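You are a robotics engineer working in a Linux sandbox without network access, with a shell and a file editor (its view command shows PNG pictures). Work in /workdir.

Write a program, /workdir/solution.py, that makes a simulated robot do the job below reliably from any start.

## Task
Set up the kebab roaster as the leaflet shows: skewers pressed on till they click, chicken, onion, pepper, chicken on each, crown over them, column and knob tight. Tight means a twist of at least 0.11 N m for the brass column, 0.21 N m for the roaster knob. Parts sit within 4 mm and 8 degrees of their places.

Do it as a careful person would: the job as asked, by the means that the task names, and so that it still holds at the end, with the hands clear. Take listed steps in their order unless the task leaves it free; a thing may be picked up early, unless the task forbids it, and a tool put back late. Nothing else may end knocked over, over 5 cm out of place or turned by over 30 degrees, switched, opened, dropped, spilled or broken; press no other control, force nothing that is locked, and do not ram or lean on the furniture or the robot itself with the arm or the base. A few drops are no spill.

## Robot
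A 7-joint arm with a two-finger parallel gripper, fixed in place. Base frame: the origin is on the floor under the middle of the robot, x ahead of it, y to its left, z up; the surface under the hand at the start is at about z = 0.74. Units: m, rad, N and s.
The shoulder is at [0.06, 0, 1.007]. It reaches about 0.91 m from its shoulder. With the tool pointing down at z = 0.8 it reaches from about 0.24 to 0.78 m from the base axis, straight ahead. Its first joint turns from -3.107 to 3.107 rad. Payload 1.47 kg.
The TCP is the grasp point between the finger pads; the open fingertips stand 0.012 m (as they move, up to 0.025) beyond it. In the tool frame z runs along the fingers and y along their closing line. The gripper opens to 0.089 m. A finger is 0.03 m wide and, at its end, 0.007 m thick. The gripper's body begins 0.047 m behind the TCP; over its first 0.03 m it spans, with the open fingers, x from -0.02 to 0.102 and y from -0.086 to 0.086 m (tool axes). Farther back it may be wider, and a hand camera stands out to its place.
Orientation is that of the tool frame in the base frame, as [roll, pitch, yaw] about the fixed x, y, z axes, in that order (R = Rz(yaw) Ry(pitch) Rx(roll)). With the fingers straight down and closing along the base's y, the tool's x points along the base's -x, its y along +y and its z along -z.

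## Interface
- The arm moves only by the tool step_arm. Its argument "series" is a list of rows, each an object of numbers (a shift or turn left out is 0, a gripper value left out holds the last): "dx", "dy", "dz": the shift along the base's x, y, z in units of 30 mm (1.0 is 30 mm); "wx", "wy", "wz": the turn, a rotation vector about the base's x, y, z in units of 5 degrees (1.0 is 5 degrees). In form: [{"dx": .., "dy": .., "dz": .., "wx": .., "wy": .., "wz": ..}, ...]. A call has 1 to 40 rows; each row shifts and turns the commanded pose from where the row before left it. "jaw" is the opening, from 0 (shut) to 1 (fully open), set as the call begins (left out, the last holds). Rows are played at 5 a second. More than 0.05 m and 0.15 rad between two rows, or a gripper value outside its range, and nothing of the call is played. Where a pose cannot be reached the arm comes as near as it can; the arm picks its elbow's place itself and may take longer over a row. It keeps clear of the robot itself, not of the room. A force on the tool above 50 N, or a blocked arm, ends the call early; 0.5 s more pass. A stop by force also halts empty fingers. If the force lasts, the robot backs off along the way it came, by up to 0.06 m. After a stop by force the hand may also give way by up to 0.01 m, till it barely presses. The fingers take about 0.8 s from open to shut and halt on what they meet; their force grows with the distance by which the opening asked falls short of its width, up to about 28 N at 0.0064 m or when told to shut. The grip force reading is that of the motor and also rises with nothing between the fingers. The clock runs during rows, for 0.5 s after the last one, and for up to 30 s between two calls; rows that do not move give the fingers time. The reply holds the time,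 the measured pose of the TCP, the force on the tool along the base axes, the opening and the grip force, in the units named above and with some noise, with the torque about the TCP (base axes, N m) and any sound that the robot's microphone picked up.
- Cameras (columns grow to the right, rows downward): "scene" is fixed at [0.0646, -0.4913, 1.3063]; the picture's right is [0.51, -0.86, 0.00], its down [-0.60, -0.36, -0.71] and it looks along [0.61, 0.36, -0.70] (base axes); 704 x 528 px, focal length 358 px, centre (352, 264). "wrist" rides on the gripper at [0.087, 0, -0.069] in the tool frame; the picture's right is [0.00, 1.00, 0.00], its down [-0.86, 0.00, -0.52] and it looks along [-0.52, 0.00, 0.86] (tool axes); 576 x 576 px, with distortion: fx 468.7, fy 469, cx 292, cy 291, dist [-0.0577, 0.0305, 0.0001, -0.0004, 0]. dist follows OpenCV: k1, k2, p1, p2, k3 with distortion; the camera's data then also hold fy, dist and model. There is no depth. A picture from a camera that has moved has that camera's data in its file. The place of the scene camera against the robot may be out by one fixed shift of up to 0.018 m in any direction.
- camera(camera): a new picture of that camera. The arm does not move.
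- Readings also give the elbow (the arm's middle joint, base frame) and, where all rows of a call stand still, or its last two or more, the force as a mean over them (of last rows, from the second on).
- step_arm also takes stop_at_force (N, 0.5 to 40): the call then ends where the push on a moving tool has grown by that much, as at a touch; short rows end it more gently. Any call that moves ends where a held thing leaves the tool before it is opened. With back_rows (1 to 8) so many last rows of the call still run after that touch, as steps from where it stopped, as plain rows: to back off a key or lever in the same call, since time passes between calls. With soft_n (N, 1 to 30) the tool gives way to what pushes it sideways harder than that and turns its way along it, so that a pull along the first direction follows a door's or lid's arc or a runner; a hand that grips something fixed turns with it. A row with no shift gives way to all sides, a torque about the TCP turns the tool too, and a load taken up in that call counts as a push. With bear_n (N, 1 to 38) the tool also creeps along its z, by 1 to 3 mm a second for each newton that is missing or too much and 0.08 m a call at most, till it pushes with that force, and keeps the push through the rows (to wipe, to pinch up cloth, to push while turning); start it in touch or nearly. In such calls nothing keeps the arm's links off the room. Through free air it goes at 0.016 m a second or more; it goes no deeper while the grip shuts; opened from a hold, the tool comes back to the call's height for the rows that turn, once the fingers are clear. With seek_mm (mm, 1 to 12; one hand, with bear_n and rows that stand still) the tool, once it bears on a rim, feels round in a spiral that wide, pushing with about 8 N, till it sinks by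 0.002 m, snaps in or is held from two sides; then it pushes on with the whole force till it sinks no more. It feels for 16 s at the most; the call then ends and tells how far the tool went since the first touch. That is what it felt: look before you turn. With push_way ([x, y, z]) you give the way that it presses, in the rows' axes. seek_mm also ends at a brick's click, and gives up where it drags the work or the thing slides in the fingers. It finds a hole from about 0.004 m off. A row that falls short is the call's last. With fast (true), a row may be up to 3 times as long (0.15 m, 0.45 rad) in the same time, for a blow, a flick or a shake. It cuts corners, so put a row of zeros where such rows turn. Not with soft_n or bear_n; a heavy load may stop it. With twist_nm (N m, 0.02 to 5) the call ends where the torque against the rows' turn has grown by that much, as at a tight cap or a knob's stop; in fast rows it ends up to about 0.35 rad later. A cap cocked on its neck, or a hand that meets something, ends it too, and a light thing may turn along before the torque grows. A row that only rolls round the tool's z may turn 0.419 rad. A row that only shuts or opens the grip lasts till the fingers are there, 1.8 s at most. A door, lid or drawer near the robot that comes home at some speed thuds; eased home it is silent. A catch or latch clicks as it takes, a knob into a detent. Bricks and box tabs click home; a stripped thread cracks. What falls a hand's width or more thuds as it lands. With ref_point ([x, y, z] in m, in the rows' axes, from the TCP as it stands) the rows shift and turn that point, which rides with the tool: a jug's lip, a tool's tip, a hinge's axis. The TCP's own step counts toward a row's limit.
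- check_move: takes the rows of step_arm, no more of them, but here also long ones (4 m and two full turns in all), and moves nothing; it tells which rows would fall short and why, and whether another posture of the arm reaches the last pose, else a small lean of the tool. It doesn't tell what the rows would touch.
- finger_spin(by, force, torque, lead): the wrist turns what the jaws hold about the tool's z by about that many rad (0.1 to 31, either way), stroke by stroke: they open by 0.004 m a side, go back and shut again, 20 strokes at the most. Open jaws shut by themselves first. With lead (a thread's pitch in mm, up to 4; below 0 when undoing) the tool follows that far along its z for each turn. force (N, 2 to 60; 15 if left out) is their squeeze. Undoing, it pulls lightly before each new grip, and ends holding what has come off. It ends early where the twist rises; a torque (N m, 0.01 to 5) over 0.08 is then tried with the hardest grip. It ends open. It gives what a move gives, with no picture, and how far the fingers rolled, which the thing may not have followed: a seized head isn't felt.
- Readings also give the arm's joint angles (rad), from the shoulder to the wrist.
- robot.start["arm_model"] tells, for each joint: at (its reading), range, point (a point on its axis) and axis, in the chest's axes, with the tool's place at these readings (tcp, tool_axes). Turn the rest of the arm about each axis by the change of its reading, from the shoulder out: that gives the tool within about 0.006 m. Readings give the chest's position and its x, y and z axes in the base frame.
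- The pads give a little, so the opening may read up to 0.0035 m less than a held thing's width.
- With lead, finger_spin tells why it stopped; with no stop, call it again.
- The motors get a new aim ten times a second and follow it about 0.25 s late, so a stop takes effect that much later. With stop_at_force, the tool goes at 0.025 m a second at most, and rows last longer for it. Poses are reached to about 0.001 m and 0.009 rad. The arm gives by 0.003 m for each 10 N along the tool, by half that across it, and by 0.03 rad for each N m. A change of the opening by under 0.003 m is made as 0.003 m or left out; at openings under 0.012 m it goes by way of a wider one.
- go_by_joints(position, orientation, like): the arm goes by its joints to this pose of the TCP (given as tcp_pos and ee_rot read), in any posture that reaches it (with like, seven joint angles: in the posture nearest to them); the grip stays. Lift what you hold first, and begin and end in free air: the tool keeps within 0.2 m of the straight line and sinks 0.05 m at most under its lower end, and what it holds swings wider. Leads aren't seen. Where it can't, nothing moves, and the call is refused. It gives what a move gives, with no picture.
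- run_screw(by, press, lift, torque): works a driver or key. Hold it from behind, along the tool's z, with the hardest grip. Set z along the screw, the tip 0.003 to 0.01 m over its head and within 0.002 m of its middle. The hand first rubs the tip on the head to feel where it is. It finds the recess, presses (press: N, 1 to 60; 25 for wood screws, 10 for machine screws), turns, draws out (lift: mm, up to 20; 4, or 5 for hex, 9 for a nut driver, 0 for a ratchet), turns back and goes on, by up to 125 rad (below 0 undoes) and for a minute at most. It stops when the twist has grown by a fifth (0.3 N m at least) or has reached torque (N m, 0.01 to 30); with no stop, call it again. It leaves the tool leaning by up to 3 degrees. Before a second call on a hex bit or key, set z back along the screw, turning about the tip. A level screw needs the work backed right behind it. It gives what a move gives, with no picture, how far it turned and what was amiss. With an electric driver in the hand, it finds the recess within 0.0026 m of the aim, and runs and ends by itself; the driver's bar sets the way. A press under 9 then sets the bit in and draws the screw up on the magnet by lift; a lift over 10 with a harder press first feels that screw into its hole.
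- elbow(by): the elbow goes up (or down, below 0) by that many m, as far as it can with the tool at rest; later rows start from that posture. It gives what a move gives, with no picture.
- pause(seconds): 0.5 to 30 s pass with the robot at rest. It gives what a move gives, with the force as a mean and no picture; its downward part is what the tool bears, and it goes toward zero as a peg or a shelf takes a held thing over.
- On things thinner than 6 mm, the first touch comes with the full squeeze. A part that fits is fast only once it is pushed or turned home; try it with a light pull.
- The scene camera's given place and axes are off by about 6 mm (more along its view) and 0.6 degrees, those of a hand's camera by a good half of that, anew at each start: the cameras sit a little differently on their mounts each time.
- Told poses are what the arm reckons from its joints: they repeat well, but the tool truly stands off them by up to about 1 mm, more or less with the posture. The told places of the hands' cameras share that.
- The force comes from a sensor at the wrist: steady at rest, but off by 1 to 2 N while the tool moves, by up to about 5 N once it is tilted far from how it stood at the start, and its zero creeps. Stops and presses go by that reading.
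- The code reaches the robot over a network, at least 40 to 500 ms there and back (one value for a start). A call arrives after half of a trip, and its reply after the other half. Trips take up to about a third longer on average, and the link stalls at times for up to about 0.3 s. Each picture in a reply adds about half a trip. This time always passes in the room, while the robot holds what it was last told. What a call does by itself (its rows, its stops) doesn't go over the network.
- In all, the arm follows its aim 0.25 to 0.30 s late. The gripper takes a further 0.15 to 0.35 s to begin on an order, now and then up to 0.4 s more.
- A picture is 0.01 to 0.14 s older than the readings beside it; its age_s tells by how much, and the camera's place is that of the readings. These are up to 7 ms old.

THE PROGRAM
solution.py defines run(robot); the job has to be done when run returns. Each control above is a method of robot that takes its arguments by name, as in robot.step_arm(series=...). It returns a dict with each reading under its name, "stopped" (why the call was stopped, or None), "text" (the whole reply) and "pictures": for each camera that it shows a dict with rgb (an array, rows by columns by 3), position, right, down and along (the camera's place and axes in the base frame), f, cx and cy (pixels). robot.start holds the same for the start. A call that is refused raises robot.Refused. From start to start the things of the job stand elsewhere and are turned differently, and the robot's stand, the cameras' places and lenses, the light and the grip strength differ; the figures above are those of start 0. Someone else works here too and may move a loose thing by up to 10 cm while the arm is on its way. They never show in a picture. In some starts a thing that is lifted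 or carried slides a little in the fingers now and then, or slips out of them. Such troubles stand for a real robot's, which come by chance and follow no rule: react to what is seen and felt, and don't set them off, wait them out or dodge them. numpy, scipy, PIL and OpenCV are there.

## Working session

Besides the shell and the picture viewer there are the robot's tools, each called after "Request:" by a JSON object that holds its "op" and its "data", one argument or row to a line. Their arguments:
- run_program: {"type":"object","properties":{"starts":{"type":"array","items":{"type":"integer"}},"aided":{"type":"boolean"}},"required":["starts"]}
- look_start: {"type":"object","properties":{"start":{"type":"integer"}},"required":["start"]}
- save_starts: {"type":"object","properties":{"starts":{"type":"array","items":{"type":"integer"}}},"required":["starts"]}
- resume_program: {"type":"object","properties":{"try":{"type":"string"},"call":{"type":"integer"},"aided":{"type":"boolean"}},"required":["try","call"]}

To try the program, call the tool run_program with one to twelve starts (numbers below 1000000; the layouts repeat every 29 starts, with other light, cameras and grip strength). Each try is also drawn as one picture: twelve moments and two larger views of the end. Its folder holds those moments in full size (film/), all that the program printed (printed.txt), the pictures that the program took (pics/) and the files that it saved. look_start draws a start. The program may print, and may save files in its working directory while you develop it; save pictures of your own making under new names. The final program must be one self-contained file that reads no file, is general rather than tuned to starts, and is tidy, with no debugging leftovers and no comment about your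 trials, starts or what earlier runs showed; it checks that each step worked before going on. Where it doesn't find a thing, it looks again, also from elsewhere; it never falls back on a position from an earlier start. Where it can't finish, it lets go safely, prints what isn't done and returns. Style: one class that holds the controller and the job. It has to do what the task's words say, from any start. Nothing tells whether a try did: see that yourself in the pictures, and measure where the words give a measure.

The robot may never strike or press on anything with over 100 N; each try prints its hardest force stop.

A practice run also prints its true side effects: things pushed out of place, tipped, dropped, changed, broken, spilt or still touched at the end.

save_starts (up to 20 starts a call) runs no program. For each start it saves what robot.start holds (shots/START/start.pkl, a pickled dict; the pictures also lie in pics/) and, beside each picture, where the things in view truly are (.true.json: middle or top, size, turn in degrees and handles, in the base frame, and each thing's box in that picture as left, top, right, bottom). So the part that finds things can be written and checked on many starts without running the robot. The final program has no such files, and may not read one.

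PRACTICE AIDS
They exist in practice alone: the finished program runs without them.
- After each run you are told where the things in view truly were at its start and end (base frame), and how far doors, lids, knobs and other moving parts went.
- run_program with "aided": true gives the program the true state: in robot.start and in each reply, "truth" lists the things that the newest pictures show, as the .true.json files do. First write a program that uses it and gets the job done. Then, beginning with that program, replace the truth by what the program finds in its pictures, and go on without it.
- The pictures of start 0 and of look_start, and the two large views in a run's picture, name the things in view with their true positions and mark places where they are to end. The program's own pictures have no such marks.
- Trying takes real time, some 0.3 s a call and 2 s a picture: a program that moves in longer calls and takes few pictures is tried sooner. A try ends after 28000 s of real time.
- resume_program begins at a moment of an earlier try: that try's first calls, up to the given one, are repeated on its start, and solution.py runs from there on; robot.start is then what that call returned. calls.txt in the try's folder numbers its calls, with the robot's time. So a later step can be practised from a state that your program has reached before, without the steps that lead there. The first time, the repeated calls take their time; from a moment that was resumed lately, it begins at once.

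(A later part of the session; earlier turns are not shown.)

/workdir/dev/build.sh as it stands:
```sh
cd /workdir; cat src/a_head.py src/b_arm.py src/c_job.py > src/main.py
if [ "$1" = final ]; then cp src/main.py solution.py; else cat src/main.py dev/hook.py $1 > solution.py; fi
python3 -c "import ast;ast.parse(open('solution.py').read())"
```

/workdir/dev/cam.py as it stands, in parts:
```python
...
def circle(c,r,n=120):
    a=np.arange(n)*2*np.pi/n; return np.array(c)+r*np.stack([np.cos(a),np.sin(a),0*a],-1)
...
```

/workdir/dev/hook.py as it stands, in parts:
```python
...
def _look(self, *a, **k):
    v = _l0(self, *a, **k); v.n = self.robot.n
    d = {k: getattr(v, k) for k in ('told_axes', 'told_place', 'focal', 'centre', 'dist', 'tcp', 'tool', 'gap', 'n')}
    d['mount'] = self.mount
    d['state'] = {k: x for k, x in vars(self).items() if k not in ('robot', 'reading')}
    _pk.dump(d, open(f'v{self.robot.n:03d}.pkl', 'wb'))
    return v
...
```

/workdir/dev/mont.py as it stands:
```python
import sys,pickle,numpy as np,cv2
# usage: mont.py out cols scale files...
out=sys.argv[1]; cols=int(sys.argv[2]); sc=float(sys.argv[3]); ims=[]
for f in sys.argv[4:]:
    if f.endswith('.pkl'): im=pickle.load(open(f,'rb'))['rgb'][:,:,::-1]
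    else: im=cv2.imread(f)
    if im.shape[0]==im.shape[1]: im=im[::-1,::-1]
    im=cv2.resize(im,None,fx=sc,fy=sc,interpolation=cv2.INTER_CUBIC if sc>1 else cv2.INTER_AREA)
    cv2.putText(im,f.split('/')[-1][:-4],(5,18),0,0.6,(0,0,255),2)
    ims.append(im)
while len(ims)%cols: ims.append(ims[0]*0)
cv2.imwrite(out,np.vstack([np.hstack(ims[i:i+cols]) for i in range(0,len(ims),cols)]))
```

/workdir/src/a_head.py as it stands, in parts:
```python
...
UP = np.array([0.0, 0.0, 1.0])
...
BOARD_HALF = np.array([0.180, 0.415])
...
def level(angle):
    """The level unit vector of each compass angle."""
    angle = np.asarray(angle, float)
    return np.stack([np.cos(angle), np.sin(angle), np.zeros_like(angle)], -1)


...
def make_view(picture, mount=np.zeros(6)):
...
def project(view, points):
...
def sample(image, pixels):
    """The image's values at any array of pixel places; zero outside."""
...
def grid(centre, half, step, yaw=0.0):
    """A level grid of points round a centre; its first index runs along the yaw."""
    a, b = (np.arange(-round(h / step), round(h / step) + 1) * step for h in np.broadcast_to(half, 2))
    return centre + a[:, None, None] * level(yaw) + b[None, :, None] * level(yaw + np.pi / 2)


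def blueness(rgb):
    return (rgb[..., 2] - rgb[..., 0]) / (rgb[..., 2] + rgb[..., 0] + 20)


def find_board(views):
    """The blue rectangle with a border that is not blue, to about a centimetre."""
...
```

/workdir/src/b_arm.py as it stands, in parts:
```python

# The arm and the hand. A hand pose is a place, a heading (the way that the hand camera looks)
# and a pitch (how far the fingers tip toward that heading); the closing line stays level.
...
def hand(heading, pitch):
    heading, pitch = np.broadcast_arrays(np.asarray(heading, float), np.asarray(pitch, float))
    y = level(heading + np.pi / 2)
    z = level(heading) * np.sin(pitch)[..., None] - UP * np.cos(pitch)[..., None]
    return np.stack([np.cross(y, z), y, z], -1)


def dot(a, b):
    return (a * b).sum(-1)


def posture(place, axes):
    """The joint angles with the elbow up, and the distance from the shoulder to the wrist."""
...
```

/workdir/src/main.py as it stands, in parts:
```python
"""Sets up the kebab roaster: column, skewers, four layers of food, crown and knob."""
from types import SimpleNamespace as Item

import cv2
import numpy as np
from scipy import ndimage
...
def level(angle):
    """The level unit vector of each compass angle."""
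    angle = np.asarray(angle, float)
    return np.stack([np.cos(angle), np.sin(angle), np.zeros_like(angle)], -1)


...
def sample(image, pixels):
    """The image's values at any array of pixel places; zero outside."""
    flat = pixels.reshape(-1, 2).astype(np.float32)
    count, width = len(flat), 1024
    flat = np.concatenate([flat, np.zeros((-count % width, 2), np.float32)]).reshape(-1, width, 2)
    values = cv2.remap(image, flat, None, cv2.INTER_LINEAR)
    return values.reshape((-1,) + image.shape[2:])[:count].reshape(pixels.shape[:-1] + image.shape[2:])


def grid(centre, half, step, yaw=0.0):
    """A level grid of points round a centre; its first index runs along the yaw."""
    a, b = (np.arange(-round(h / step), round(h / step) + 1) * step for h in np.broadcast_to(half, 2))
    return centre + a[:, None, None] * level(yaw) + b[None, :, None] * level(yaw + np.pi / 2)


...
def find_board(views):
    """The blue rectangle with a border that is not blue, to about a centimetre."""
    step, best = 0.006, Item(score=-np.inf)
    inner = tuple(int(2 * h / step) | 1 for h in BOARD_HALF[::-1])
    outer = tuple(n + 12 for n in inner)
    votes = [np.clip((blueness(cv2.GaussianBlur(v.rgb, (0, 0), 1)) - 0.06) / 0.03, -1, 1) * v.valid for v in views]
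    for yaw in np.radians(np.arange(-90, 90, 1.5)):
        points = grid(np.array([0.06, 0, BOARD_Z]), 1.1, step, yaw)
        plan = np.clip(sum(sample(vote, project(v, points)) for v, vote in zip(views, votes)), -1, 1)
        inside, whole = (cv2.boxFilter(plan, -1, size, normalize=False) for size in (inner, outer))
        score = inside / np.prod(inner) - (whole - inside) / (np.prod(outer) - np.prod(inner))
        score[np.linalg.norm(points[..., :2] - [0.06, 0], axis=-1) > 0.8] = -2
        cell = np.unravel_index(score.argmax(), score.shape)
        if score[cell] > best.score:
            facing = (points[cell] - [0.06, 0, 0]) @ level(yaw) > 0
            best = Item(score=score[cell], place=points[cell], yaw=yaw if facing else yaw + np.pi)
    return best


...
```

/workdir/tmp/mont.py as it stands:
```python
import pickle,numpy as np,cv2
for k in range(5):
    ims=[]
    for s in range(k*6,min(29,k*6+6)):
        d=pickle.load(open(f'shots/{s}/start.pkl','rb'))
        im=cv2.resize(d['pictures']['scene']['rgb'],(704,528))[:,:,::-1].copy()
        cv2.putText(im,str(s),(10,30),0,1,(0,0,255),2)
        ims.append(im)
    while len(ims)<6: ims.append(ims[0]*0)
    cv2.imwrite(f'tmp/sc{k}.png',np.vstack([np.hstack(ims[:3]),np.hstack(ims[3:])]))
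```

View /workdir/tmp/a.png

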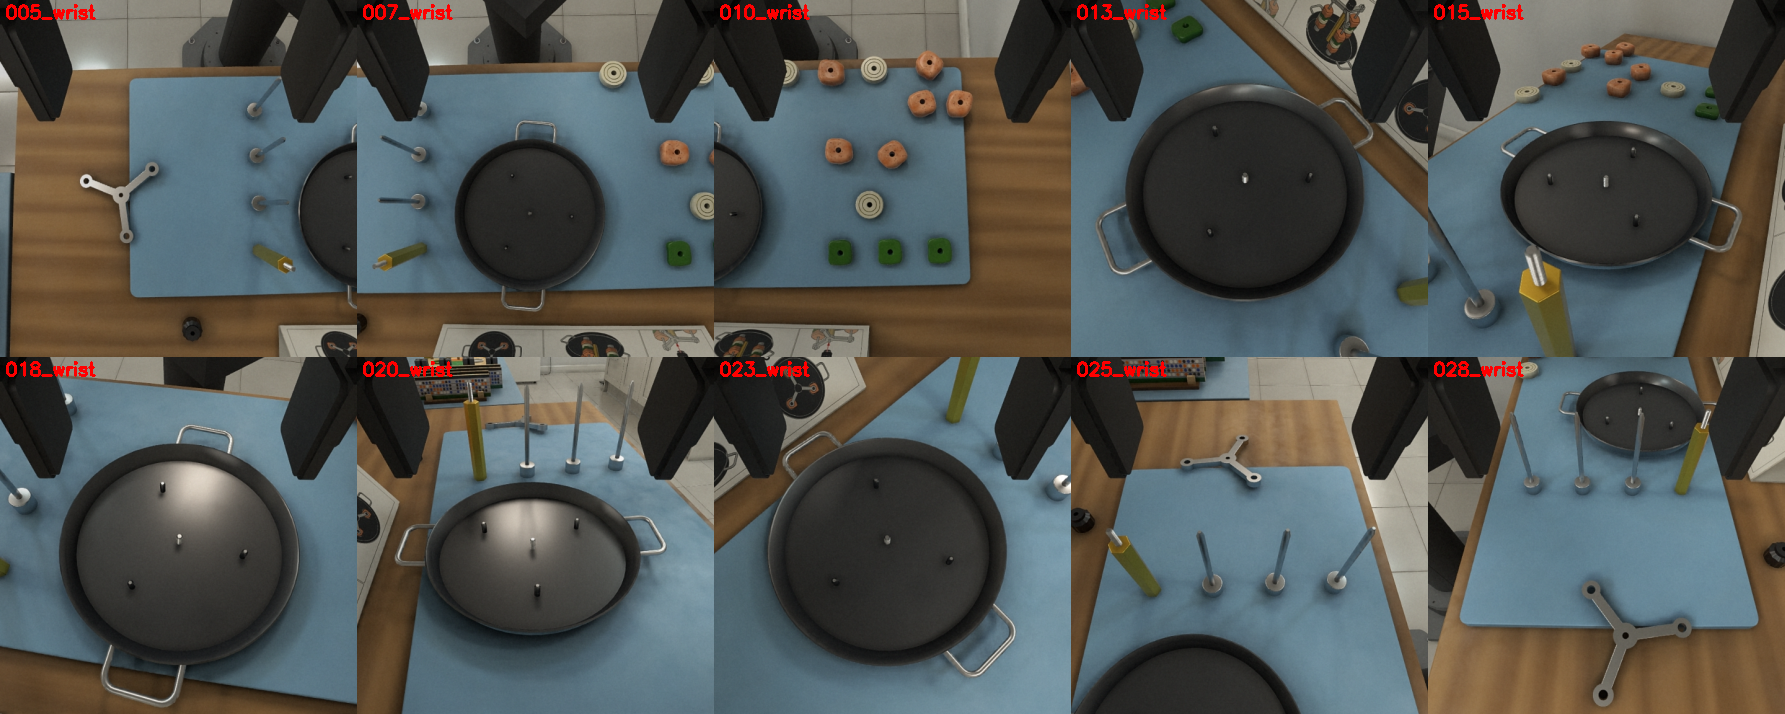

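```bash
cd /workdir && cat runs/007_start37/printed.txt | cut -c1-260 | head -40; python3 -c "
import json
d=json.load(open('shots/8/pics/000_scene.true.json'))
print(json.dumps(d)[:1800])
"; ls shots/8 shots/8/pics; python3 -c "import cv2,scipy,numpy,sys;print(cv2.__version__,scipy.__version__,numpy.__version__,sys.version)"
```

```text
#1 tidy_posture<run<run  series=1 t2.3|[0.4153,0.1599,1.049]|F[0.0,-0.1,0.0]|T[0.03,0.0,0.0]|gap0.0889|gf0.0|q[1.223,-0.403,-0.665,2.107,-0.25,1.363,-2.491]
#2 tidy_posture<run<run go_by_joints position=[0.415, 0.16, 1.049] like=[0.423, -0.304, -0.0, 2.115, 0.0, 1.33, -1.8] orientation=[3.142, 0.0, 2.223] t4.2|[0.4154,0.1602,1.0495]|F[-0.1,0.1,0.0]|T[-0.01,-0.02,0.0]|gap0.0889|gf0.1|q[0.422,-0.3,0.002,2.11,0.0,1.3
#3 travel<look_from<overview  series=16 t8.1|[0.5694,0.1964,1.1215]|F[-0.7,-0.1,0.0]|mF[-0.55,0.01,0.09]|T[0.0,-0.08,-0.02]|gap0.0889|gf0.1|q[0.304,-0.086,-0.003,1.843,0.225,0.986,-0.55]
#4 look<look_from<overview camera camera=wrist taken
#5 travel<look_from<overview  series=10 t11.2|[0.3559,0.4217,1.1216]|F[-0.7,0.0,-0.1]|mF[-1.05,0.13,-0.1]|T[0.0,-0.08,-0.02]|gap0.0889|gf0.0|q[0.524,-0.23,0.424,1.979,0.003,0.934,0.192]
#6 look<look_from<overview camera camera=wrist taken
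#7 travel<look_from<overview  series=10 t14.3|[0.1432,0.646,1.1209]|F[-0.7,0.1,-0.2]|mF[-0.83,0.22,0.08]|T[-0.02,-0.09,-0.03]|gap0.0889|gf0.1|q[1.059,0.449,0.705,1.225,-0.661,1.318,1.002]
#8 look<look_from<overview camera camera=wrist taken
#9 travel<look_from<run  series=21 t19.6|[0.4121,0.4168,0.9506]|F[-0.1,0.2,0.3]|mF[0.19,0.0,0.14]|T[-0.03,-0.01,-0.01]|gap0.0889|gf0.0|q[0.635,0.335,0.307,1.66,-0.176,1.239,2.41]
#10 look<look_from<run camera camera=wrist taken
#11 travel<look_from<run  series=13 t23.3|[0.5365,0.4146,0.9498]|F[0.3,0.0,-0.1]|mF[0.14,-0.3,-0.01]|T[0.01,0.04,0.0]|gap0.0889|gf0.0|q[0.405,0.84,0.447,0.915,-0.07,1.593,1.056]
#12 look<look_from<run camera camera=wrist taken
#13 travel<look_from<run  series=14 t27.3|[0.4301,0.4894,0.9508]|F[-0.3,0.0,0.1]|mF[-0.31,0.17,0.04]|T[0.0,-0.04,0.0]|gap0.0889|gf0.0|q[0.382,0.515,0.695,1.543,-0.37,1.11,0.216]
#14 look<look_from<run camera camera=wrist taken
#15 travel<look_from<run  series=14 t31.2|[0.327,0.5693,0.9497]|F[0.1,0.1,0.1]|mF[0.18,-0.08,0.29]|T[0.0,0.02,-0.01]|gap0.0889|gf0.0|q[0.885,0.881,0.73,0.93,-0.75,1.714,-0.744]
#16 look<look_from<run camera camera=wrist taken
#17 travel<look_from<run  series=12 t34.6|[0.3833,0.4584,0.954]|F[0.2,0.1,0.0]|mF[0.15,0.05,0.09]|T[-0.01,0.03,0.0]|gap0.0889|gf0.0|q[0.061,0.735,1.183,1.506,-0.489,1.41,-1.854]
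#18 look<look_from<run camera camera=wrist taken
#19 travel<look_from<run  series=9 t37.5|[0.4569,0.3236,1.027]|F[-0.1,0.2,0.1]|mF[-0.07,-0.15,0.2]|T[-0.02,0.0,-0.01]|gap0.0889|gf0.0|q[-0.398,0.281,1.225,1.724,-0.271,1.328,-1.443]
#20 look<look_from<run camera camera=wrist taken
#21 travel<look_from<run  series=27 t44.0|[0.6236,0.1512,1.0271]|F[-0.1,0.1,0.0]|mF[-0.02,0.17,0.09]|T[-0.02,-0.02,0.0]|gap0.0889|gf0.1|q[-0.15,0.428,0.552,1.368,-0.223,1.41,1.175]
#22 look<look_from<run camera camera=wrist taken
real 33 cpu 2
..........                                                                                                                                                                                                                                                          
{"time_s": 0.0, "things": [{"name": "roaster pan", "centre": [0.404, 0.46, 0.766], "size": [0.296, 0.226, 0.024], "yaw": 39.0, "tilt": 0, "foot_top_z": [0.754, 0.778], "box": [248, 217, 367, 360]}, {"name": "chicken chunk", "centre": [0.089, 0.46, 0.765], "size": [0.042, 0.038, 0.022], "yaw": -49.0, "tilt": 0, "foot_top_z": [0.754, 0.776], "box": [434, 207, 457, 229]}, {"name": "onion round", "centre": [0.201, 0.656, 0.76], "size": [0.044, 0.042, 0.013], "yaw": -169.0, "tilt": 0, "foot_top_z": [0.754, 0.767], "box": [435, 317, 459, 341]}, {"name": "green pepper chunk", "centre": [0.286, 0.675, 0.759], "size": [0.038, 0.038, 0.011], "yaw": -45.0, "tilt": 0, "foot_top_z": [0.754, 0.765], "box": [401, 347, 423, 371]}, {"name": "chicken chunk", "centre": [0.173, 0.562, 0.765], "size": [0.042, 0.038, 0.022], "yaw": -45.0, "tilt": 0, "foot_top_z": [0.754, 0.776], "box": [424, 268, 447, 290]}, {"name": "chicken chunk", "centre": [-0.017, 0.648, 0.765], "size": [0.042, 0.038, 0.022], "yaw": -146.0, "tilt": 0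, "foot_top_z": [0.754, 0.776], "box": [528, 264, 554, 286]}, {"name": "onion round", "centre": [0.142, 0.401, 0.76], "size": [0.044, 0.042, 0.013], "yaw": -68.0, "tilt": 0, "foot_top_z": [0.754, 0.767], "box": [399, 197, 420, 218]}, {"name": "green pepper chunk", "centre": [0.231, 0.73, 0.759], "size": [0.038, 0.038, 0.011], "yaw": -45.0, "tilt": 0, "foot_top_z": [0.754, 0.765], "box": [441, 360, 464, 385]}, {"name": "chicken chunk", "centre": [0.12, 0.627, 0.765], "size": [0.042, 0.038, 0.022], "yaw": 170.0, "tilt": 0, "foot_top_z": [0.754, 0.776], "box": [463, 286, 489, 308]}, {"name": "chicken chunk", "centre": [-0.032, 0.566, 0.765], "size": [0.042, 0.038, 0.022], "yaw": 95.0, "tilt": 0, "foot_top_z": [0.754, 0.776], "box": [511, 226, 536, 250]}, {"name": "onion round",
shots/8:
pics
start.pkl

shots/8/pics:
000_scene.json
000_scene.png
000_scene.true.json
000_wrist.json
000_wrist.png
000_wrist.true.json
4.12.0 1.16.1 2.3.5 3.13.15 (main, Aug  5 2026, 12:25:43) [GCC 15.3.0]
```

```bash
cd /workdir && python3 dev/mont.py tmp/a.png 3 1.0 runs/004_start0/{pan1,pan4,fo1,fo3,kn1,cr1}.pkl
```

```text
(no output)
```

View /workdir/tmp/a.png

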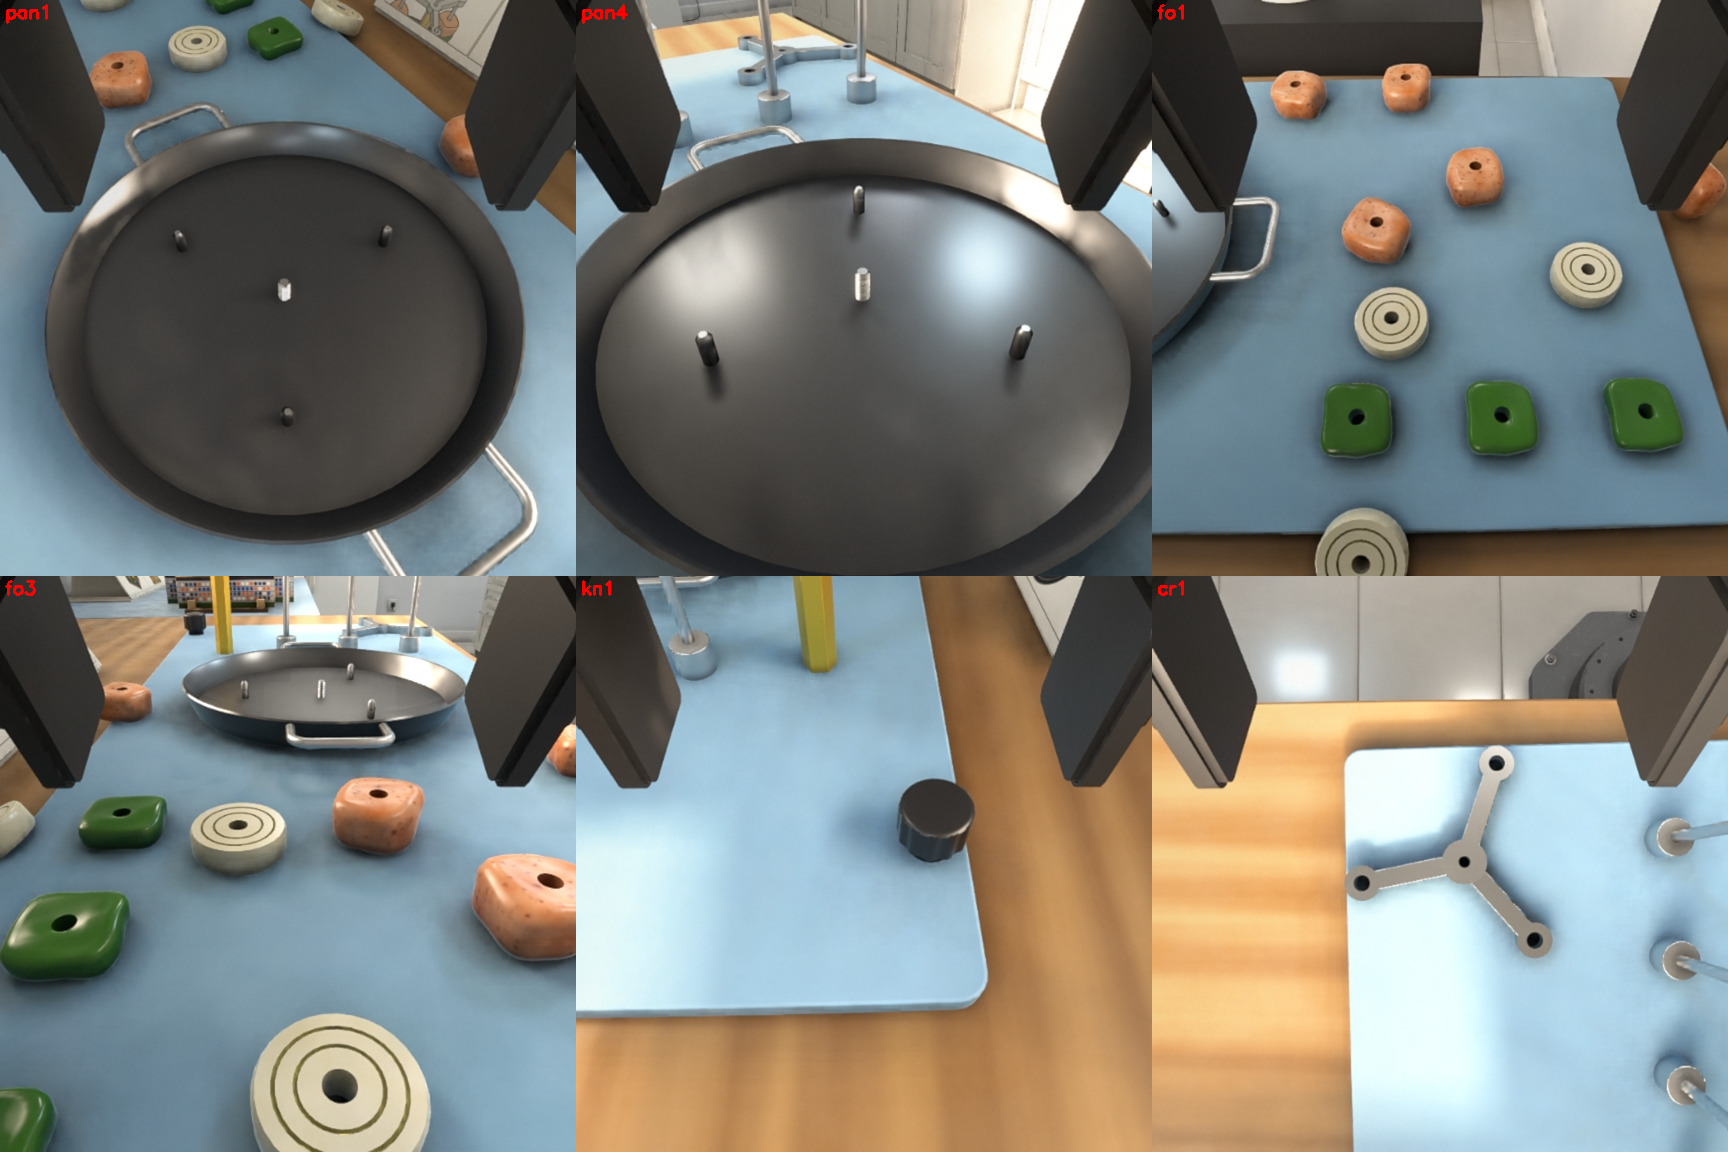

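```bash
cd /workdir && cat > dev/col.py <<'E'
import sys,json,pickle,numpy as np,cv2
sys.path.insert(0,'src'); from main import *
im=np.full((700,1400,3),255,np.uint8)
cols={'chicken chunk':(0,0,255),'onion round':(200,0,200),'green pepper chunk':(0,160,0),'wood':(0,120,160),'board':(255,0,0),'roaster pan':(0,0,0)}
S={k:[] for k in cols}
for n in range(29):
    st=pickle.load(open(f'shots/{n}/start.pkl','rb'))
    for cam in ('scene','wrist'):
        v=make_view(st['pictures'][cam]); T=json.load(open(f'shots/{n}/pics/000_scene.true.json'))['things']
        if cam=='scene':
            try: b=pickle.load(open(f'tmp/board{n}.pkl','rb'))
            except Exception: b=find_board([v]); pickle.dump(b,open(f'tmp/board{n}.pkl','wb'))
        def col(P):
            px=project(v,P.reshape(-1,3)); ok=(px>3).all(1)&(px[:,0]<v.rgb.shape[1]-3)&(px[:,1]<(v.rgb.shape[0]-3 if cam=='scene' else 340))
            return np.median(sample(v.rgb,px[ok]),0) if ok.sum()>8 else None
        bc=col(grid(b.place,BOARD_HALF-0.03,0.02,b.yaw))
        if bc is None or blueness(bc)<0.08: continue
        L=[(t['name'],col(np.array(t['centre'])+UP*t['size'][2]/2+0.009*level(np.arange(20)))) for t in T if t['name'] in cols]
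        L+=[('wood',col(grid(b.place+s*0.48*level(b.yaw+np.pi/2)+u*level(b.yaw),0.006,0.002))) for s in(-1,1) for u in(-.1,-.05,0,.05,.1)]
        L+=[('board',col(grid(b.place-0.3*level(b.yaw+np.pi/2)+u*level(b.yaw),0.02,0.004))) for u in(-.1,0,.1)]
        for k,c in L:
            if c is None: continue
            l=np.log(c+8); lb=np.log(bc+8)
            a=np.array([l[0]-l[1],l[2]-l[1]]); r=a-[lb[0]-lb[1],lb[2]-lb[1]]
            S[k].append([*a,*r,l[1]-lb[1],cam=='wrist'])
            for x0,p in((300,a),(900,r)): cv2.circle(im,(int(x0+p[0]*400),int(150-p[1]*400)),2 if cam=='scene' else 4,cols[k],-1 if cam=='scene' else 1)
for k,s in S.items():
    s=np.array(s); print(k,len(s)); print(np.percentile(s[:,:5],[5,50,95],axis=0).round(2))
cv2.imwrite('tmp/a.png',im)
E
python3 dev/col.py
```

```text
chicken chunk 215
[[-0.11 -0.42  0.12 -0.51 -0.46]
 [ 0.35 -0.3   0.55 -0.42 -0.1 ]
 [ 0.44  0.02  0.62 -0.12  0.16]]
onion round 100
[[-0.24 -0.31 -0.01 -0.46 -0.33]
 [ 0.03 -0.14  0.24 -0.27  0.09]
 [ 0.17  0.11  0.34 -0.02  0.39]]
green pepper chunk 95
[[-0.56 -0.93 -0.35 -1.05 -0.69]
 [-0.44 -0.39 -0.26 -0.49 -0.39]
 [-0.23  0.13 -0.02 -0.01 -0.13]]
wood 302
[[ 0.18 -0.45  0.37 -0.54 -0.62]
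 [ 0.25 -0.37  0.46 -0.5  -0.27]
 [ 0.32 -0.24  0.51 -0.36  0.47]]
board 100
[[-0.27  0.02 -0.04 -0.06  0.13]
 [-0.2   0.11 -0.   -0.01  0.35]
 [-0.13  0.18  0.08  0.02  0.67]]
roaster pan 40
[[-0.04 -0.08  0.17 -0.15 -1.03]
 [ 0.01 -0.02  0.21 -0.12 -0.71]
 [ 0.06  0.05  0.23 -0.09  0.19]]
```

View /workdir/tmp/a.png

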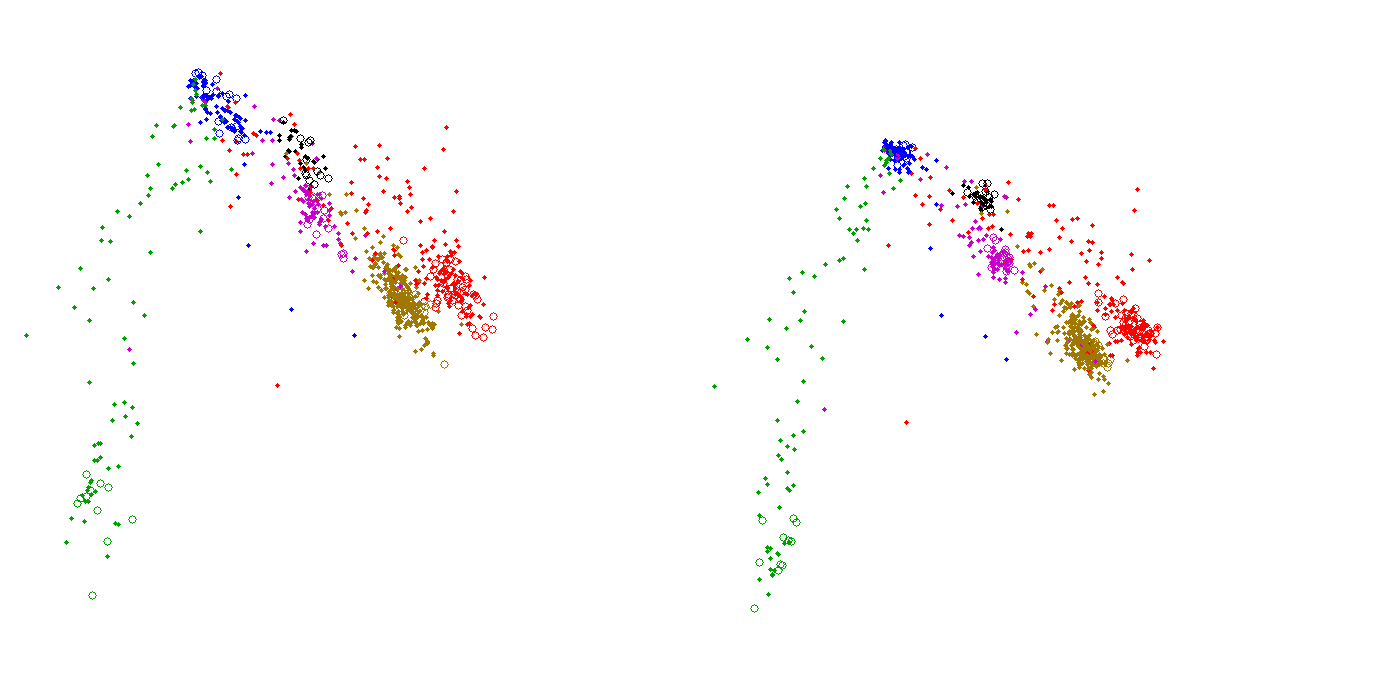

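```bash
cd /workdir && cp src/a_head.py tmp/a_head_old.py && cat > src/a_head.py <<'E'
"""Sets up the kebab roaster: column, skewers, four layers of food, crown and knob.

Every part has a shape model, whose edges are matched to pictures of the hand camera: where it lies,
while it is held, and once it is in its place.
"""
from types import SimpleNamespace as Item

import cv2
import numpy as np
from scipy.spatial import ConvexHull
from scipy.spatial.transform import Rotation

# ---------------------------------------------------------------- geometry

UP = np.array([0.0, 0.0, 1.0])


def turn(vector):
    return Rotation.from_rotvec(vector).as_matrix()


def turn_between(start, end):
    return Rotation.from_matrix(end @ start.T).as_rotvec()


def length(vector):
    return np.linalg.norm(vector, axis=-1)


def unit(vector):
    return vector / (length(vector)[..., None] + 1e-12)


def dot(a, b):
    return (a * b).sum(-1)


def level(angle):
    """The level unit vector of each compass angle."""
    angle = np.asarray(angle, float)
    return np.stack([np.cos(angle), np.sin(angle), np.zeros_like(angle)], -1)


def compass(vector):
    return np.arctan2(vector[..., 1], vector[..., 0])


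def wrap(angle, period=2 * np.pi):
    return (angle + period / 2) % period - period / 2


def at_height(point, z):
    return np.array([point[0], point[1], z])


def tilt(axes):
    return np.arccos(np.clip(axes[..., 2, 2], -1, 1))


def upright(axes):
    """The axes after the shortest turn that makes their z point up."""
    return turn(unit(np.cross(axes[:, 2] + 1e-9, UP)) * tilt(axes)) @ axes


def grid(centre, half, step, yaw=0.0):
    """A level grid of points round a centre; its first index runs along the yaw."""
    a, b = (np.arange(-round(h / step), round(h / step) + 1) * step for h in np.broadcast_to(half, 2))
    return centre + a[:, None, None] * level(yaw) + b[None, :, None] * level(yaw + np.pi / 2)


# ---------------------------------------------------------------- shapes
# A shape's origin is the middle of its underside. It is made of convex parts, whose outlines show in
# a picture, and of lines, which are sharp edges on it.

BOARD_Z = 0.754
TABLE_Z = 0.739
BOARD_HALF = np.array([0.180, 0.415])
PAN_FLOOR = 0.004
PEGS = 0.065 * level(np.radians([90, 210, 330]))


def ring(radius, z, at=0.0, count=32):
    return at + UP * z + radius * level(np.linspace(0, 2 * np.pi, count + 1))


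def solid(*points):
    hull = ConvexHull(np.concatenate(points))
    return Item(points=hull.points[hull.vertices], planes=np.unique(hull.equations.round(6), axis=0))


def lathe(*profile, at=0.0, count=20):
    return solid(*(ring(radius, z, at, count) for radius, z in profile))


def bar(start, end, half_width, half_height, count=8):
    side = unit(np.cross(UP, end - start))
    section = level((np.arange(count) + 0.5) * 2 * np.pi / count) / np.cos(np.pi / count)
    section = section[:, :1] * side * half_width + section[:, 1:2] * UP * half_height
    return solid(start + section, end + section)


def shape(name, parts, lines, width, sides, colour=None, slack=0.0, outlined=True):
    """width is what the jaws close on; sides is the order of the shape's symmetry, 0 when round."""
    points = np.concatenate([part.points for part in parts] + lines)
    return Item(name=name, parts=parts, lines=lines, width=width, sides=sides, colour=colour, slack=slack,
                outlined=outlined, points=points, height=points[:, 2].max(), radius=length(points[:, :2]).max())


def food_shape(name, width, height, squareness, rounding):
    outline = ring(1.0, 0.0, count=24)
    outline /= (np.abs(outline) ** squareness).sum(1, keepdims=True) ** (1 / squareness)
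    layers = [outline * (width / 2 - rounding * (1 - np.cos(angle)))
              + UP * (height / 2 + side * (height / 2 - rounding * (1 - np.sin(angle))))
              for side in (-1, 1) for angle in np.radians([0, 45, 90])]
    return shape(name, [solid(*layers)], [ring(0.004, height)], width, 4 if squareness > 2 else 0, name, 0.001)


def pan_shape():
    wire = np.array([[0.117, 0.030, 0.020], [0.137, 0.030, 0.020], [0.145, 0.022, 0.020]])
    wire = np.concatenate([wire, wire[::-1] * [1, -1, 1]])
    handles = [bar(a * [side, 1, 1], b * [side, 1, 1], 0.0026, 0.0026)
               for side in (-1, 1) for a, b in zip(wire, wire[1:])]
    pegs = [lathe((0.003, PAN_FLOOR), (0.003, 0.016), (0.0015, 0.019), at=at, count=12) for at in PEGS]
    stud = lathe((0.003, PAN_FLOOR), (0.003, 0.019), count=12)
    lines = [ring(0.1155, 0.022, count=120), ring(0.098, PAN_FLOOR, count=120)]
    return shape('pan', handles + pegs + [stud], lines, 0.0, 1)


def crown_shape():
    parts = [lathe((0.013, 0), (0.013, 0.010))]
    lines = [ring(0.0034, 0.010)]
    for end in PEGS:
        way = compass(end)
        parts += [lathe((0.0105, 0), (0.0105, 0.010), at=end), bar(UP * 0.005, end + UP * 0.005, 0.006, 0.005, 4)]
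        lines += [ring(0.0045, 0.010, end), UP * 0.010 + np.concatenate([
            0.013 * level(way + np.linspace(-np.pi / 3, -0.48, 4)), end + 0.0105 * level(way + np.linspace(-2.53, 2.53, 24)),
            0.013 * level(way + np.linspace(0.48, np.pi / 3, 4))])]
    return shape('crown', parts, lines, 0.012, 3, outlined=False)


PAN = pan_shape()
CROWN = crown_shape()
BOARD = shape('board', [], [np.array([[1, 1, 0], [-1, 1, 0], [-1, -1, 0], [1, -1, 0], [1, 1, 0]]) * [*BOARD_HALF, 0]], 0.0, 2)
COLUMN = shape('column', [lathe((0.010, 0), (0.010, 0.116), count=6), lathe((0.003, 0.116), (0.003, 0.139))],
               [ring(0.010, 0.116, count=6)], 0.018, 6, 'brass')
SKEWER = shape('skewer', [lathe((0.012, 0), (0.012, 0.016)), lathe((0.0035, 0.016), (0.0035, 0.128), (0.0015, 0.135))],
               [ring(0.012, 0.016)], 0.007, 0)
KNOB = shape('knob', [lathe((0.0155, 0.008), (0.0155, 0.026)), lathe((0.0105, 0), (0.0105, 0.008))],
             [ring(0.015, 0.026), ring(0.0105, 0)], 0.031, 0, 'black')
CHICKEN = food_shape('chicken', 0.038, 0.022, 3.5, 0.007)
ONION = food_shape('onion', 0.043, 0.013, 2, 0.002)
PEPPER = food_shape('pepper', 0.037, 0.011, 5, 0.004)


def thing(kind, place, axes=np.eye(3), score=0.0):
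    return Item(shape=kind, place=np.array(place, float), axes=axes, score=score)


def placed(item, points):
    return item.place + points @ item.axes.T


def middle(item):
    return placed(item, UP * item.shape.height / 2)


def moved(item, shift=0.0, spin=(0, 0, 0)):
    """A copy that is shifted, and turned about its middle."""
    axes = turn(spin) @ item.axes
    return thing(item.shape, middle(item) + shift - axes[:, 2] * item.shape.height / 2, axes, item.score)


def hidden(points, eye, part):
    """Which points a convex part hides from an eye."""
    normals, offsets = part.planes[:, :3], part.planes[:, 3] + 0.0002
    outside, rate = points @ normals.T + offsets, (eye - points) @ normals.T + 1e-12
    crossing = -outside / rate
    return np.where(rate < 0, crossing, 0).max(1, initial=0) < np.where(rate > 0, crossing, 1).min(1, initial=1)


# ---------------------------------------------------------------- pictures

# Logs of red and of blue over green, less those of the board.
COLOURS = {'board': [(0.0, 0.0), (0.1, -0.08)], 'grey': [(0.21, -0.12)], 'onion': [(0.25, -0.28)],
           'wood': [(0.40, -0.43), (0.48, -0.52), (0.60, -0.68)], 'chicken': [(0.47, -0.34), (0.60, -0.46), (0.75, -0.62)],
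           'pepper': [(-0.30, -1.0), (-0.12, -0.55)], 'brass': [(0.33, -1.1), (0.28, -0.75)]}


def make_view(picture):
    left, _, right = np.linalg.svd(np.array([picture['right'], picture['down'], picture['along']]).T)
    view = Item(rgb=np.asarray(picture['rgb'], np.float32), told_axes=left @ right,
                told_place=np.array(picture['position'], float),
                focal=np.array([picture['f'], picture.get('fy', picture['f'])], float),
                centre=np.array([picture['cx'], picture['cy']], float),
                dist=np.array(picture.get('dist', np.zeros(5)), float), maps={})
    view.valid = np.ones(view.rgb.shape[:2], np.float32)
    soft = cv2.GaussianBlur(np.sqrt(view.rgb + 10), (0, 0), 0.8)
    view.slope = np.concatenate([cv2.Sobel(soft, -1, 1, 0), cv2.Sobel(soft, -1, 0, 1)], -1) / 8
    view.grain = 2 * np.median(length(view.slope)) + 0.05
    return remount(view, np.zeros(6))


def remount(view, mount):
    """Corrects the camera's pose by a shift and a turn in its own axes."""
    view.place = view.told_place + view.told_axes @ mount[:3]
    view.axes = view.told_axes @ turn(mount[3:])
    return view


def project(view, points):
    local = (points - view.place) @ view.axes
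    depth = np.maximum(local[..., 2], 1e-3)
    x, y = np.clip(local[..., 0] / depth, -3, 3), np.clip(local[..., 1] / depth, -3, 3)
    k1, k2, p1, p2, k3 = view.dist
    r2 = np.minimum(x * x + y * y, 1.5)
    gain = 1 + r2 * (k1 + r2 * (k2 + r2 * k3))
    return np.stack([x * gain + 2 * p1 * x * y + p2 * (r2 + 2 * x * x),
                     y * gain + 2 * p2 * x * y + p1 * (r2 + 2 * y * y)], -1) * view.focal + view.centre


def sample(image, pixels):
    """The image's values at any array of pixel places; zero outside."""
    flat = pixels.reshape(-1, 2).astype(np.float32)
    count, width = len(flat), 256
    flat = np.concatenate([flat, np.zeros((width - count % width, 2), np.float32)]).reshape(-1, width, 2)
    values = cv2.remap(image, flat, None, cv2.INTER_LINEAR)
    return values.reshape((-1,) + image.shape[2:])[:count].reshape(pixels.shape[:-1] + image.shape[2:])


def pixel_size(view, point):
    return length(point - view.place) / view.focal[0]


def tint(rgb):
    logs = np.log(rgb + 8)
    return logs[..., ::2] - logs[..., 1:2]


def colour_map(view, name):
    """How far each pixel has the named colour, from 0 to 1."""
    if name not in view.maps:
        rgb = cv2.GaussianBlur(view.rgb, (0, 0), 1.2)
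        red, blue = np.moveaxis(tint(rgb) - view.board_tint, -1, 0)
        apart = {key: np.min([np.hypot(red - r - blue + b, 2.5 * (red - r + blue - b)) for r, b in tints], 0)
                 for key, tints in COLOURS.items()}
        nearest = np.min(list(apart.values()), 0)
        for key in COLOURS:
            view.maps[key] = np.clip(1 - (apart[key] - nearest) / 0.05, 0, 1).astype(np.float32) * view.valid
        light = rgb.max(-1)
        dark = np.clip((0.7 - light / np.percentile(light, 70)) / 0.2, 0, 1)
        view.maps['black'] = dark * view.maps['grey']
    return view.maps[name]


def edge_map(view, blur):
    """The way that edges run at each pixel, as the cosine and sine of twice their angle, and its validity."""
    if blur not in view.maps:
        across, down = view.slope[..., :3], view.slope[..., 3:]
        a, b, c = dot(across, across), dot(down, down), dot(across, down)
        field = np.stack([a - b, 2 * c], -1) * (view.valid / (a + b + (2 * view.grain) ** 2))[..., None]
        if blur:
            field = cv2.GaussianBlur(field, (0, 0), blur) * np.hypot(1, blur / 2.2)
        view.maps[blur] = np.dstack([field, view.valid]).astype(np.float32)
    return view.maps[blur]


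def edges_of(item, view, spacing):
    """Points on the edges that a view shows of a thing, in its own axes, about so many pixels apart."""
    kind = item.shape
    paths = [(line, 0.0) for line in kind.lines]
    for part in kind.parts * kind.outlined:
        pixels = project(view, placed(item, part.points)).astype(np.float32)
        order = cv2.convexHull(pixels, returnPoints=False).ravel()
        paths.append((part.points[np.append(order, order[0])], kind.slack))
    starts = np.concatenate([path[:-1] for path, _ in paths])
    steps = np.concatenate([np.diff(path, axis=0) for path, _ in paths])
    slacks = np.concatenate([np.full(len(path) - 1, slack) for path, slack in paths])
    eye = (view.place - item.place) @ item.axes
    spans = length(np.cross(steps, unit(eye - starts))) / length(eye - starts) * view.focal[0] + 1e-9
    ends = np.cumsum(spans)
    marks = np.arange(0, ends[-1], spacing)
    index = np.searchsorted(ends, marks)
    points = starts[index] + steps[index] * (1 - (ends[index] - marks) / spans[index])[:, None]
    for part in kind.parts:
        shown = ~hidden(points, eye, part)
        points, index = points[shown], index[shown]
    pixels = project(view, placed(item, points))
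    along = unit(project(view, placed(item, points + 1e-4 * unit(steps[index]))) - pixels)
    return Item(points=points, pixels=pixels, normals=along[:, ::-1] * [1, -1], slack=slacks[index])


def match(item, views, shifts=np.zeros((1, 3)), blur=0.0):
    """How well the views show a thing at each of some shifts, from about 0 to 1."""
    total, seen = np.zeros(len(shifts)), np.full(len(shifts), 0.2)
    centre = middle(item)
    for view in views:
        reach = (length(shifts).max() + max(item.shape.radius, item.shape.height)) / pixel_size(view, centre)
        if (np.abs(project(view, centre) - view.centre) > view.centre + 1.5 * reach).any():
            continue
        soft = int(round(blur / pixel_size(view, centre)))
        edges = edges_of(item, view, 3 + soft)
        if not len(edges.points):
            continue
        points = placed(item, edges.points)
        rates = np.stack([project(view, points + 1e-3 * axis) - edges.pixels for axis in np.eye(3)]) / 1e-3
        offsets = np.tensordot(shifts, rates, 1).astype(np.float32)
        field = sample(edge_map(view, soft), edges.pixels + offsets)
        x, y = edges.normals.T
        score = (field[..., 0] @ (x * x - y * y) + field[..., 1] @ (2 * x * y)) / len(x)
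        if item.shape.colour:
            core = placed(item, np.clip(edges.points * UP, 0, UP * item.shape.height * 0.8)) if item.shape is COLUMN else centre
            inner, outer = (sample(colour_map(view, item.shape.colour), project(view, core + (points - core) * k) + offsets)
                            for k in (0.65, 1.4))
            score = (score + inner.mean(1) - outer.mean(1)) / 2
        total += score
        seen += field[..., 2].mean(1)
    return total / seen


def nearest_edges(item, view, reach):
    """The edges of a thing, each with its distance in pixels to the picture's edge and a weight."""
    edges = edges_of(item, view, 3)
    slack = edges.slack / pixel_size(view, middle(item))
    reach = np.hypot(reach, 1.5 * slack)[:, None]
    steps = np.arange(-np.ceil(reach.max(initial=1)) - 1, np.ceil(reach.max(initial=1)) + 2)
    pixels = edges.pixels[:, None] + steps[:, None] * edges.normals[:, None]
    slope = sample(view.slope, pixels)
    x, y = edges.normals.T[:, :, None, None]
    across = length(slope[..., :3] * x + slope[..., 3:] * y)
    along = length(slope[..., :3] * y - slope[..., 3:] * x)
    before, here, after = across[:, :-2], across[:, 1:-1], across[:, 2:]
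    clear = np.maximum(here - 1.5 * along[:, 1:-1], 0) * (here >= before) * (here > after)
    best = (np.sqrt(clear) * np.exp(-(steps[1:-1] / reach) ** 2)).argmax(1)
    before, here, after, clear = (a[np.arange(len(best)), best] for a in (before, here, after, clear))
    edges.distance = steps[best + 1] + (after - before) / (2 * (2 * here - before - after) + 1e-9) * (clear > 0)
    edges.valid = sample(view.valid, pixels).min(1, initial=1) > 0.99
    edges.weight = edges.valid * clear ** 2 / (clear ** 2 + (2 * view.grain) ** 2)
    edges.scatter = np.hypot(0.5, slack)
    return edges


def refine(item, views, shift, spin, reaches=(5, 3, 2, 2), mount=None):
    """Fits a thing's pose to the pictures' edges.

    shift and spin say how far it may be out along and about each base axis. A mount that is given is
    fitted too, and the views are corrected by it.
    """
    freedom = np.concatenate([np.broadcast_to(shift, 3), np.broadcast_to(spin, 3), np.zeros(6)])
    change = np.zeros(12)
    if mount is not None:
        freedom[6:], change[6:] = [0.004] * 3 + [0.007] * 3, mount
    free = np.flatnonzero(freedom)

    def pixels_at(values, view, points):
        if mount is not None:
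            remount(view, values[6:])
        return project(view, placed(moved(item, values[:3], values[3:6]), points))

    for reach in reaches:
        rates, found = [], []
        for view in views:
            edges = nearest_edges(moved(item, change[:3], change[3:6]), view, reach)
            rates.append(np.stack([dot(pixels_at(change + 1e-5 * np.eye(12)[i], view, edges.points) - edges.pixels,
                                       edges.normals) / 1e-5 for i in free], 1))
            found.append([edges.distance, edges.weight, np.hypot(edges.scatter, (reach - 2) / 3)])
        rates, (distance, weight, scatter) = np.concatenate(rates), np.concatenate(found, 1)
        step, stiffness = np.zeros(len(free)), 4 / freedom[free] ** 2
        for widening in (4, 2, 1, 1, 1):
            trust = weight / (scatter ** 2 + ((distance - rates @ step) / widening) ** 2)
            step = np.linalg.solve((rates.T * trust) @ rates + np.diag(stiffness),
                                   (rates.T * trust) @ distance - stiffness * change[free])
        change[free] += step
        if mount is not None:
            mount[:] = change[6:]
            for view in views:
                remount(view, mount)
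    result = moved(item, change[:3], change[3:6])
    result.score = match(result, views)[0]
    return result


def best_shift(item, views, half, step, heights=(0.0,)):
    shifts = np.concatenate([grid(UP * z, half, step).reshape(-1, 3) for z in heights])
    scores = match(item, views, shifts, 0.6 * step)
    return thing(item.shape, item.place + shifts[scores.argmax()], item.axes, scores.max())


def blueness(rgb):
    return (rgb[..., 2] - rgb[..., 0]) / (rgb[..., 2] + rgb[..., 0] + 20)


def blue_votes(views):
    return [np.clip((blueness(cv2.GaussianBlur(v.rgb, (0, 0), 1)) - 0.06) / 0.03, -1, 1) * v.valid for v in views]


def find_board(views):
    """The blue rectangle with a border that is not blue, to about a centimetre."""
    step, best, votes = 0.006, None, blue_votes(views)
    inner = tuple(int(2 * h / step) | 1 for h in BOARD_HALF[::-1])
    outer = tuple(n + 12 for n in inner)
    for yaw in np.radians(np.arange(-90, 90, 1.5)):
        points = grid(UP * BOARD_Z, 1.15, step, yaw)
        plan = np.clip(sum(sample(vote, project(v, points)) for v, vote in zip(views, votes)), -1, 1)
        inside, whole = (cv2.boxFilter(plan, -1, size, normalize=False) for size in (inner, outer))
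        score = inside / np.prod(inner) - (whole - inside) / (np.prod(outer) - np.prod(inner))
        score[length(points[..., :2]) > 0.85] = -2
        cell = np.unravel_index(score.argmax(), score.shape)
        if best is None or score[cell] > best.score:
            away = yaw if points[cell] @ level(yaw) > 0 else yaw + np.pi
            best = thing(BOARD, points[cell], turn(UP * away), score[cell])
    return best


def find_disc(views, board):
    """The middle of the pan, as the disc that is not blue, to about a centimetre."""
    step, rim = 0.004, 0.1155
    points = grid(board.place + UP * PAN.height, BOARD_HALF + 0.14, step, compass(board.axes[:, 0]))
    plan = np.clip(-sum(sample(vote, project(v, points)) for v, vote in zip(views, blue_votes(views))), -1, 1)
    radius = length(grid(np.zeros(3), rim + 0.025, step))
    disc, border = radius < rim, (radius >= rim) & (radius < rim + 0.025)
    score = cv2.filter2D(plan, -1, disc / disc.sum() - border / border.sum(), borderType=cv2.BORDER_CONSTANT)
    return at_height(points[np.unravel_index(score.argmax(), score.shape)], BOARD_Z)
E
python3 - <<'E'
s=open('/workdir/src/b_arm.py').read()
s=s.replace('''def dot(a, b):
    return (a * b).sum(-1)


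''','').replace("# The arm and the hand. A hand pose","# ---------------------------------------------------------------- arm and hand\n# A hand pose")
open('/workdir/src/b_arm.py','w').write(s)
E
sh dev/build.sh
cat > dev/v.py <<'E'
import sys,glob,json,pickle,time,re,numpy as np,cv2
sys.path.insert(0,'/workdir/src'); import main as M; from main import *
np.set_printoptions(precision=4,suppress=True,linewidth=200)
M0=np.array([-0.0003,0.0036,0.0059,-0.0024,0.0056,0.0016])
def fmask(v):
    v.valid[350:,:120]=0; v.valid[350:,455:]=0
    v.board_tint=np.array([-0.2,0.11]); return v
def old(name,run='004_start0',mount=M0):
    return fmask(remount(make_view(pickle.load(open(f'/workdir/runs/{run}/{name}.pkl','rb'))),mount))
def raw(run):
    out=[]
    for f in sorted(glob.glob(f'/workdir/runs/{run}*/pics/*_wrist.png'))[1:]:
        d=json.load(open(f[:-3]+'json')); d['rgb']=cv2.imread(f)[:,:,::-1]; out.append(d)
    return out
def load(run,only=None):
    P=sorted(glob.glob(f'/workdir/runs/{run}*/pics/*_wrist.png'),key=lambda f:int(f.split('/')[-1].split('_')[0])); K=sorted(glob.glob(f'/workdir/runs/{run}*/v*.pkl'),key=lambda f:int(f.split('/v')[-1][:-4])); out=[]
    P=P[len(P)-len(K):]
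    for p,k in zip(P,K):
        if only is not None and int(k.split('/v')[-1][:-4]) not in only: continue
        d=pickle.load(open(k,'rb')); A=d['told_axes']
        v=make_view(dict(rgb=cv2.imread(p)[:,:,::-1],right=A[:,0],down=A[:,1],along=A[:,2],position=d['told_place'],f=d['focal'][0],fy=d['focal'][1],cx=d['centre'][0],cy=d['centre'][1],dist=d['dist']))
        if 'valid' in d: d['valid']=np.unpackbits(d['valid']).reshape(576,576).astype(np.float32)
        else: fmask(v)
        vars(v).update(d); out.append(remount(v,d['mount']))
    return out
def show(v,items,half=None,size=380,at=None):
    if half is None: c=np.array([287.5,287.5]); h=288
    else: at=middle(items[0]) if at is None else at; c=project(v,at); h=half/pixel_size(v,at)
    t=np.linspace(h,-h,size).astype(np.float32); X,Y=np.meshgrid(np.float32(c[0])+t,np.float32(c[1])+t)
    im=cv2.remap(v.rgb*(0.6+0.4*v.valid[...,None]),X,Y,cv2.INTER_CUBIC).clip(0,255).astype(np.uint8)[:,:,::-1].copy()
    for it,col in zip(items,[(0,0,255),(0,255,0),(255,0,255),(0,255,255)]*9):
        for q in (c+h-edges_of(it,v,max(2,6*2*h/size)).pixels)/(2*h)*(size-1):
            if 0<q.min() and q.max()<size-2: x,y=int(q[0]),int(q[1]); im[y:y+2,x:x+2]=col
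    return im
def mont(ims,cols=4,out='/workdir/tmp/a.png'):
    ims=list(ims)
    while len(ims)%cols: ims.append(ims[0]*0)
    cv2.imwrite(out,np.vstack([np.hstack(ims[i:i+cols]) for i in range(0,len(ims),cols)]))
def desc(t): return f'{t.shape.name} {t.place.round(4)} yaw {np.degrees(compass(upright(t.axes)[:,0])):.1f} tilt {np.degrees(tilt(t.axes)):.1f} s {t.score:.2f}'
E
cat > tmp/t.py <<'E'
from v import *
V=[old(f'pan{i}') for i in range(7)]
T=json.load(open('shots/0/pics/000_scene.true.json'))['things']; print(T[0])
p=thing(PAN,at_height(T[0]['centre'],BOARD_Z),turn(UP*np.radians(T[0]['yaw'])))
t=time.time(); p=refine(p,V,[.01,.01,0],[0,0,.1]); print(desc(p),time.time()-t)
m=np.zeros(6); [remount(v,m) for v in V]
q=refine(p,V,[.01,.01,0],[0,0,.1],(14,8,5,3,2,2),m); print(desc(q),m,time.time()-t)
[remount(v,M0) for v in V]
mont([show(V[i],[p],size=800) for i in (1,3)],2)
E
PYTHONPATH=dev python3 tmp/t.py
```

```text
Traceback (most recent call last):
  File "/workdir/tmp/t.py", line 1, in <module>
    from v import *
  File "/workdir/dev/v.py", line 1, in <module>
    import sys,glob,json,pickle,time,re,numpy as np,cv2
ModuleNotFoundError: No module named 'cv2'
```

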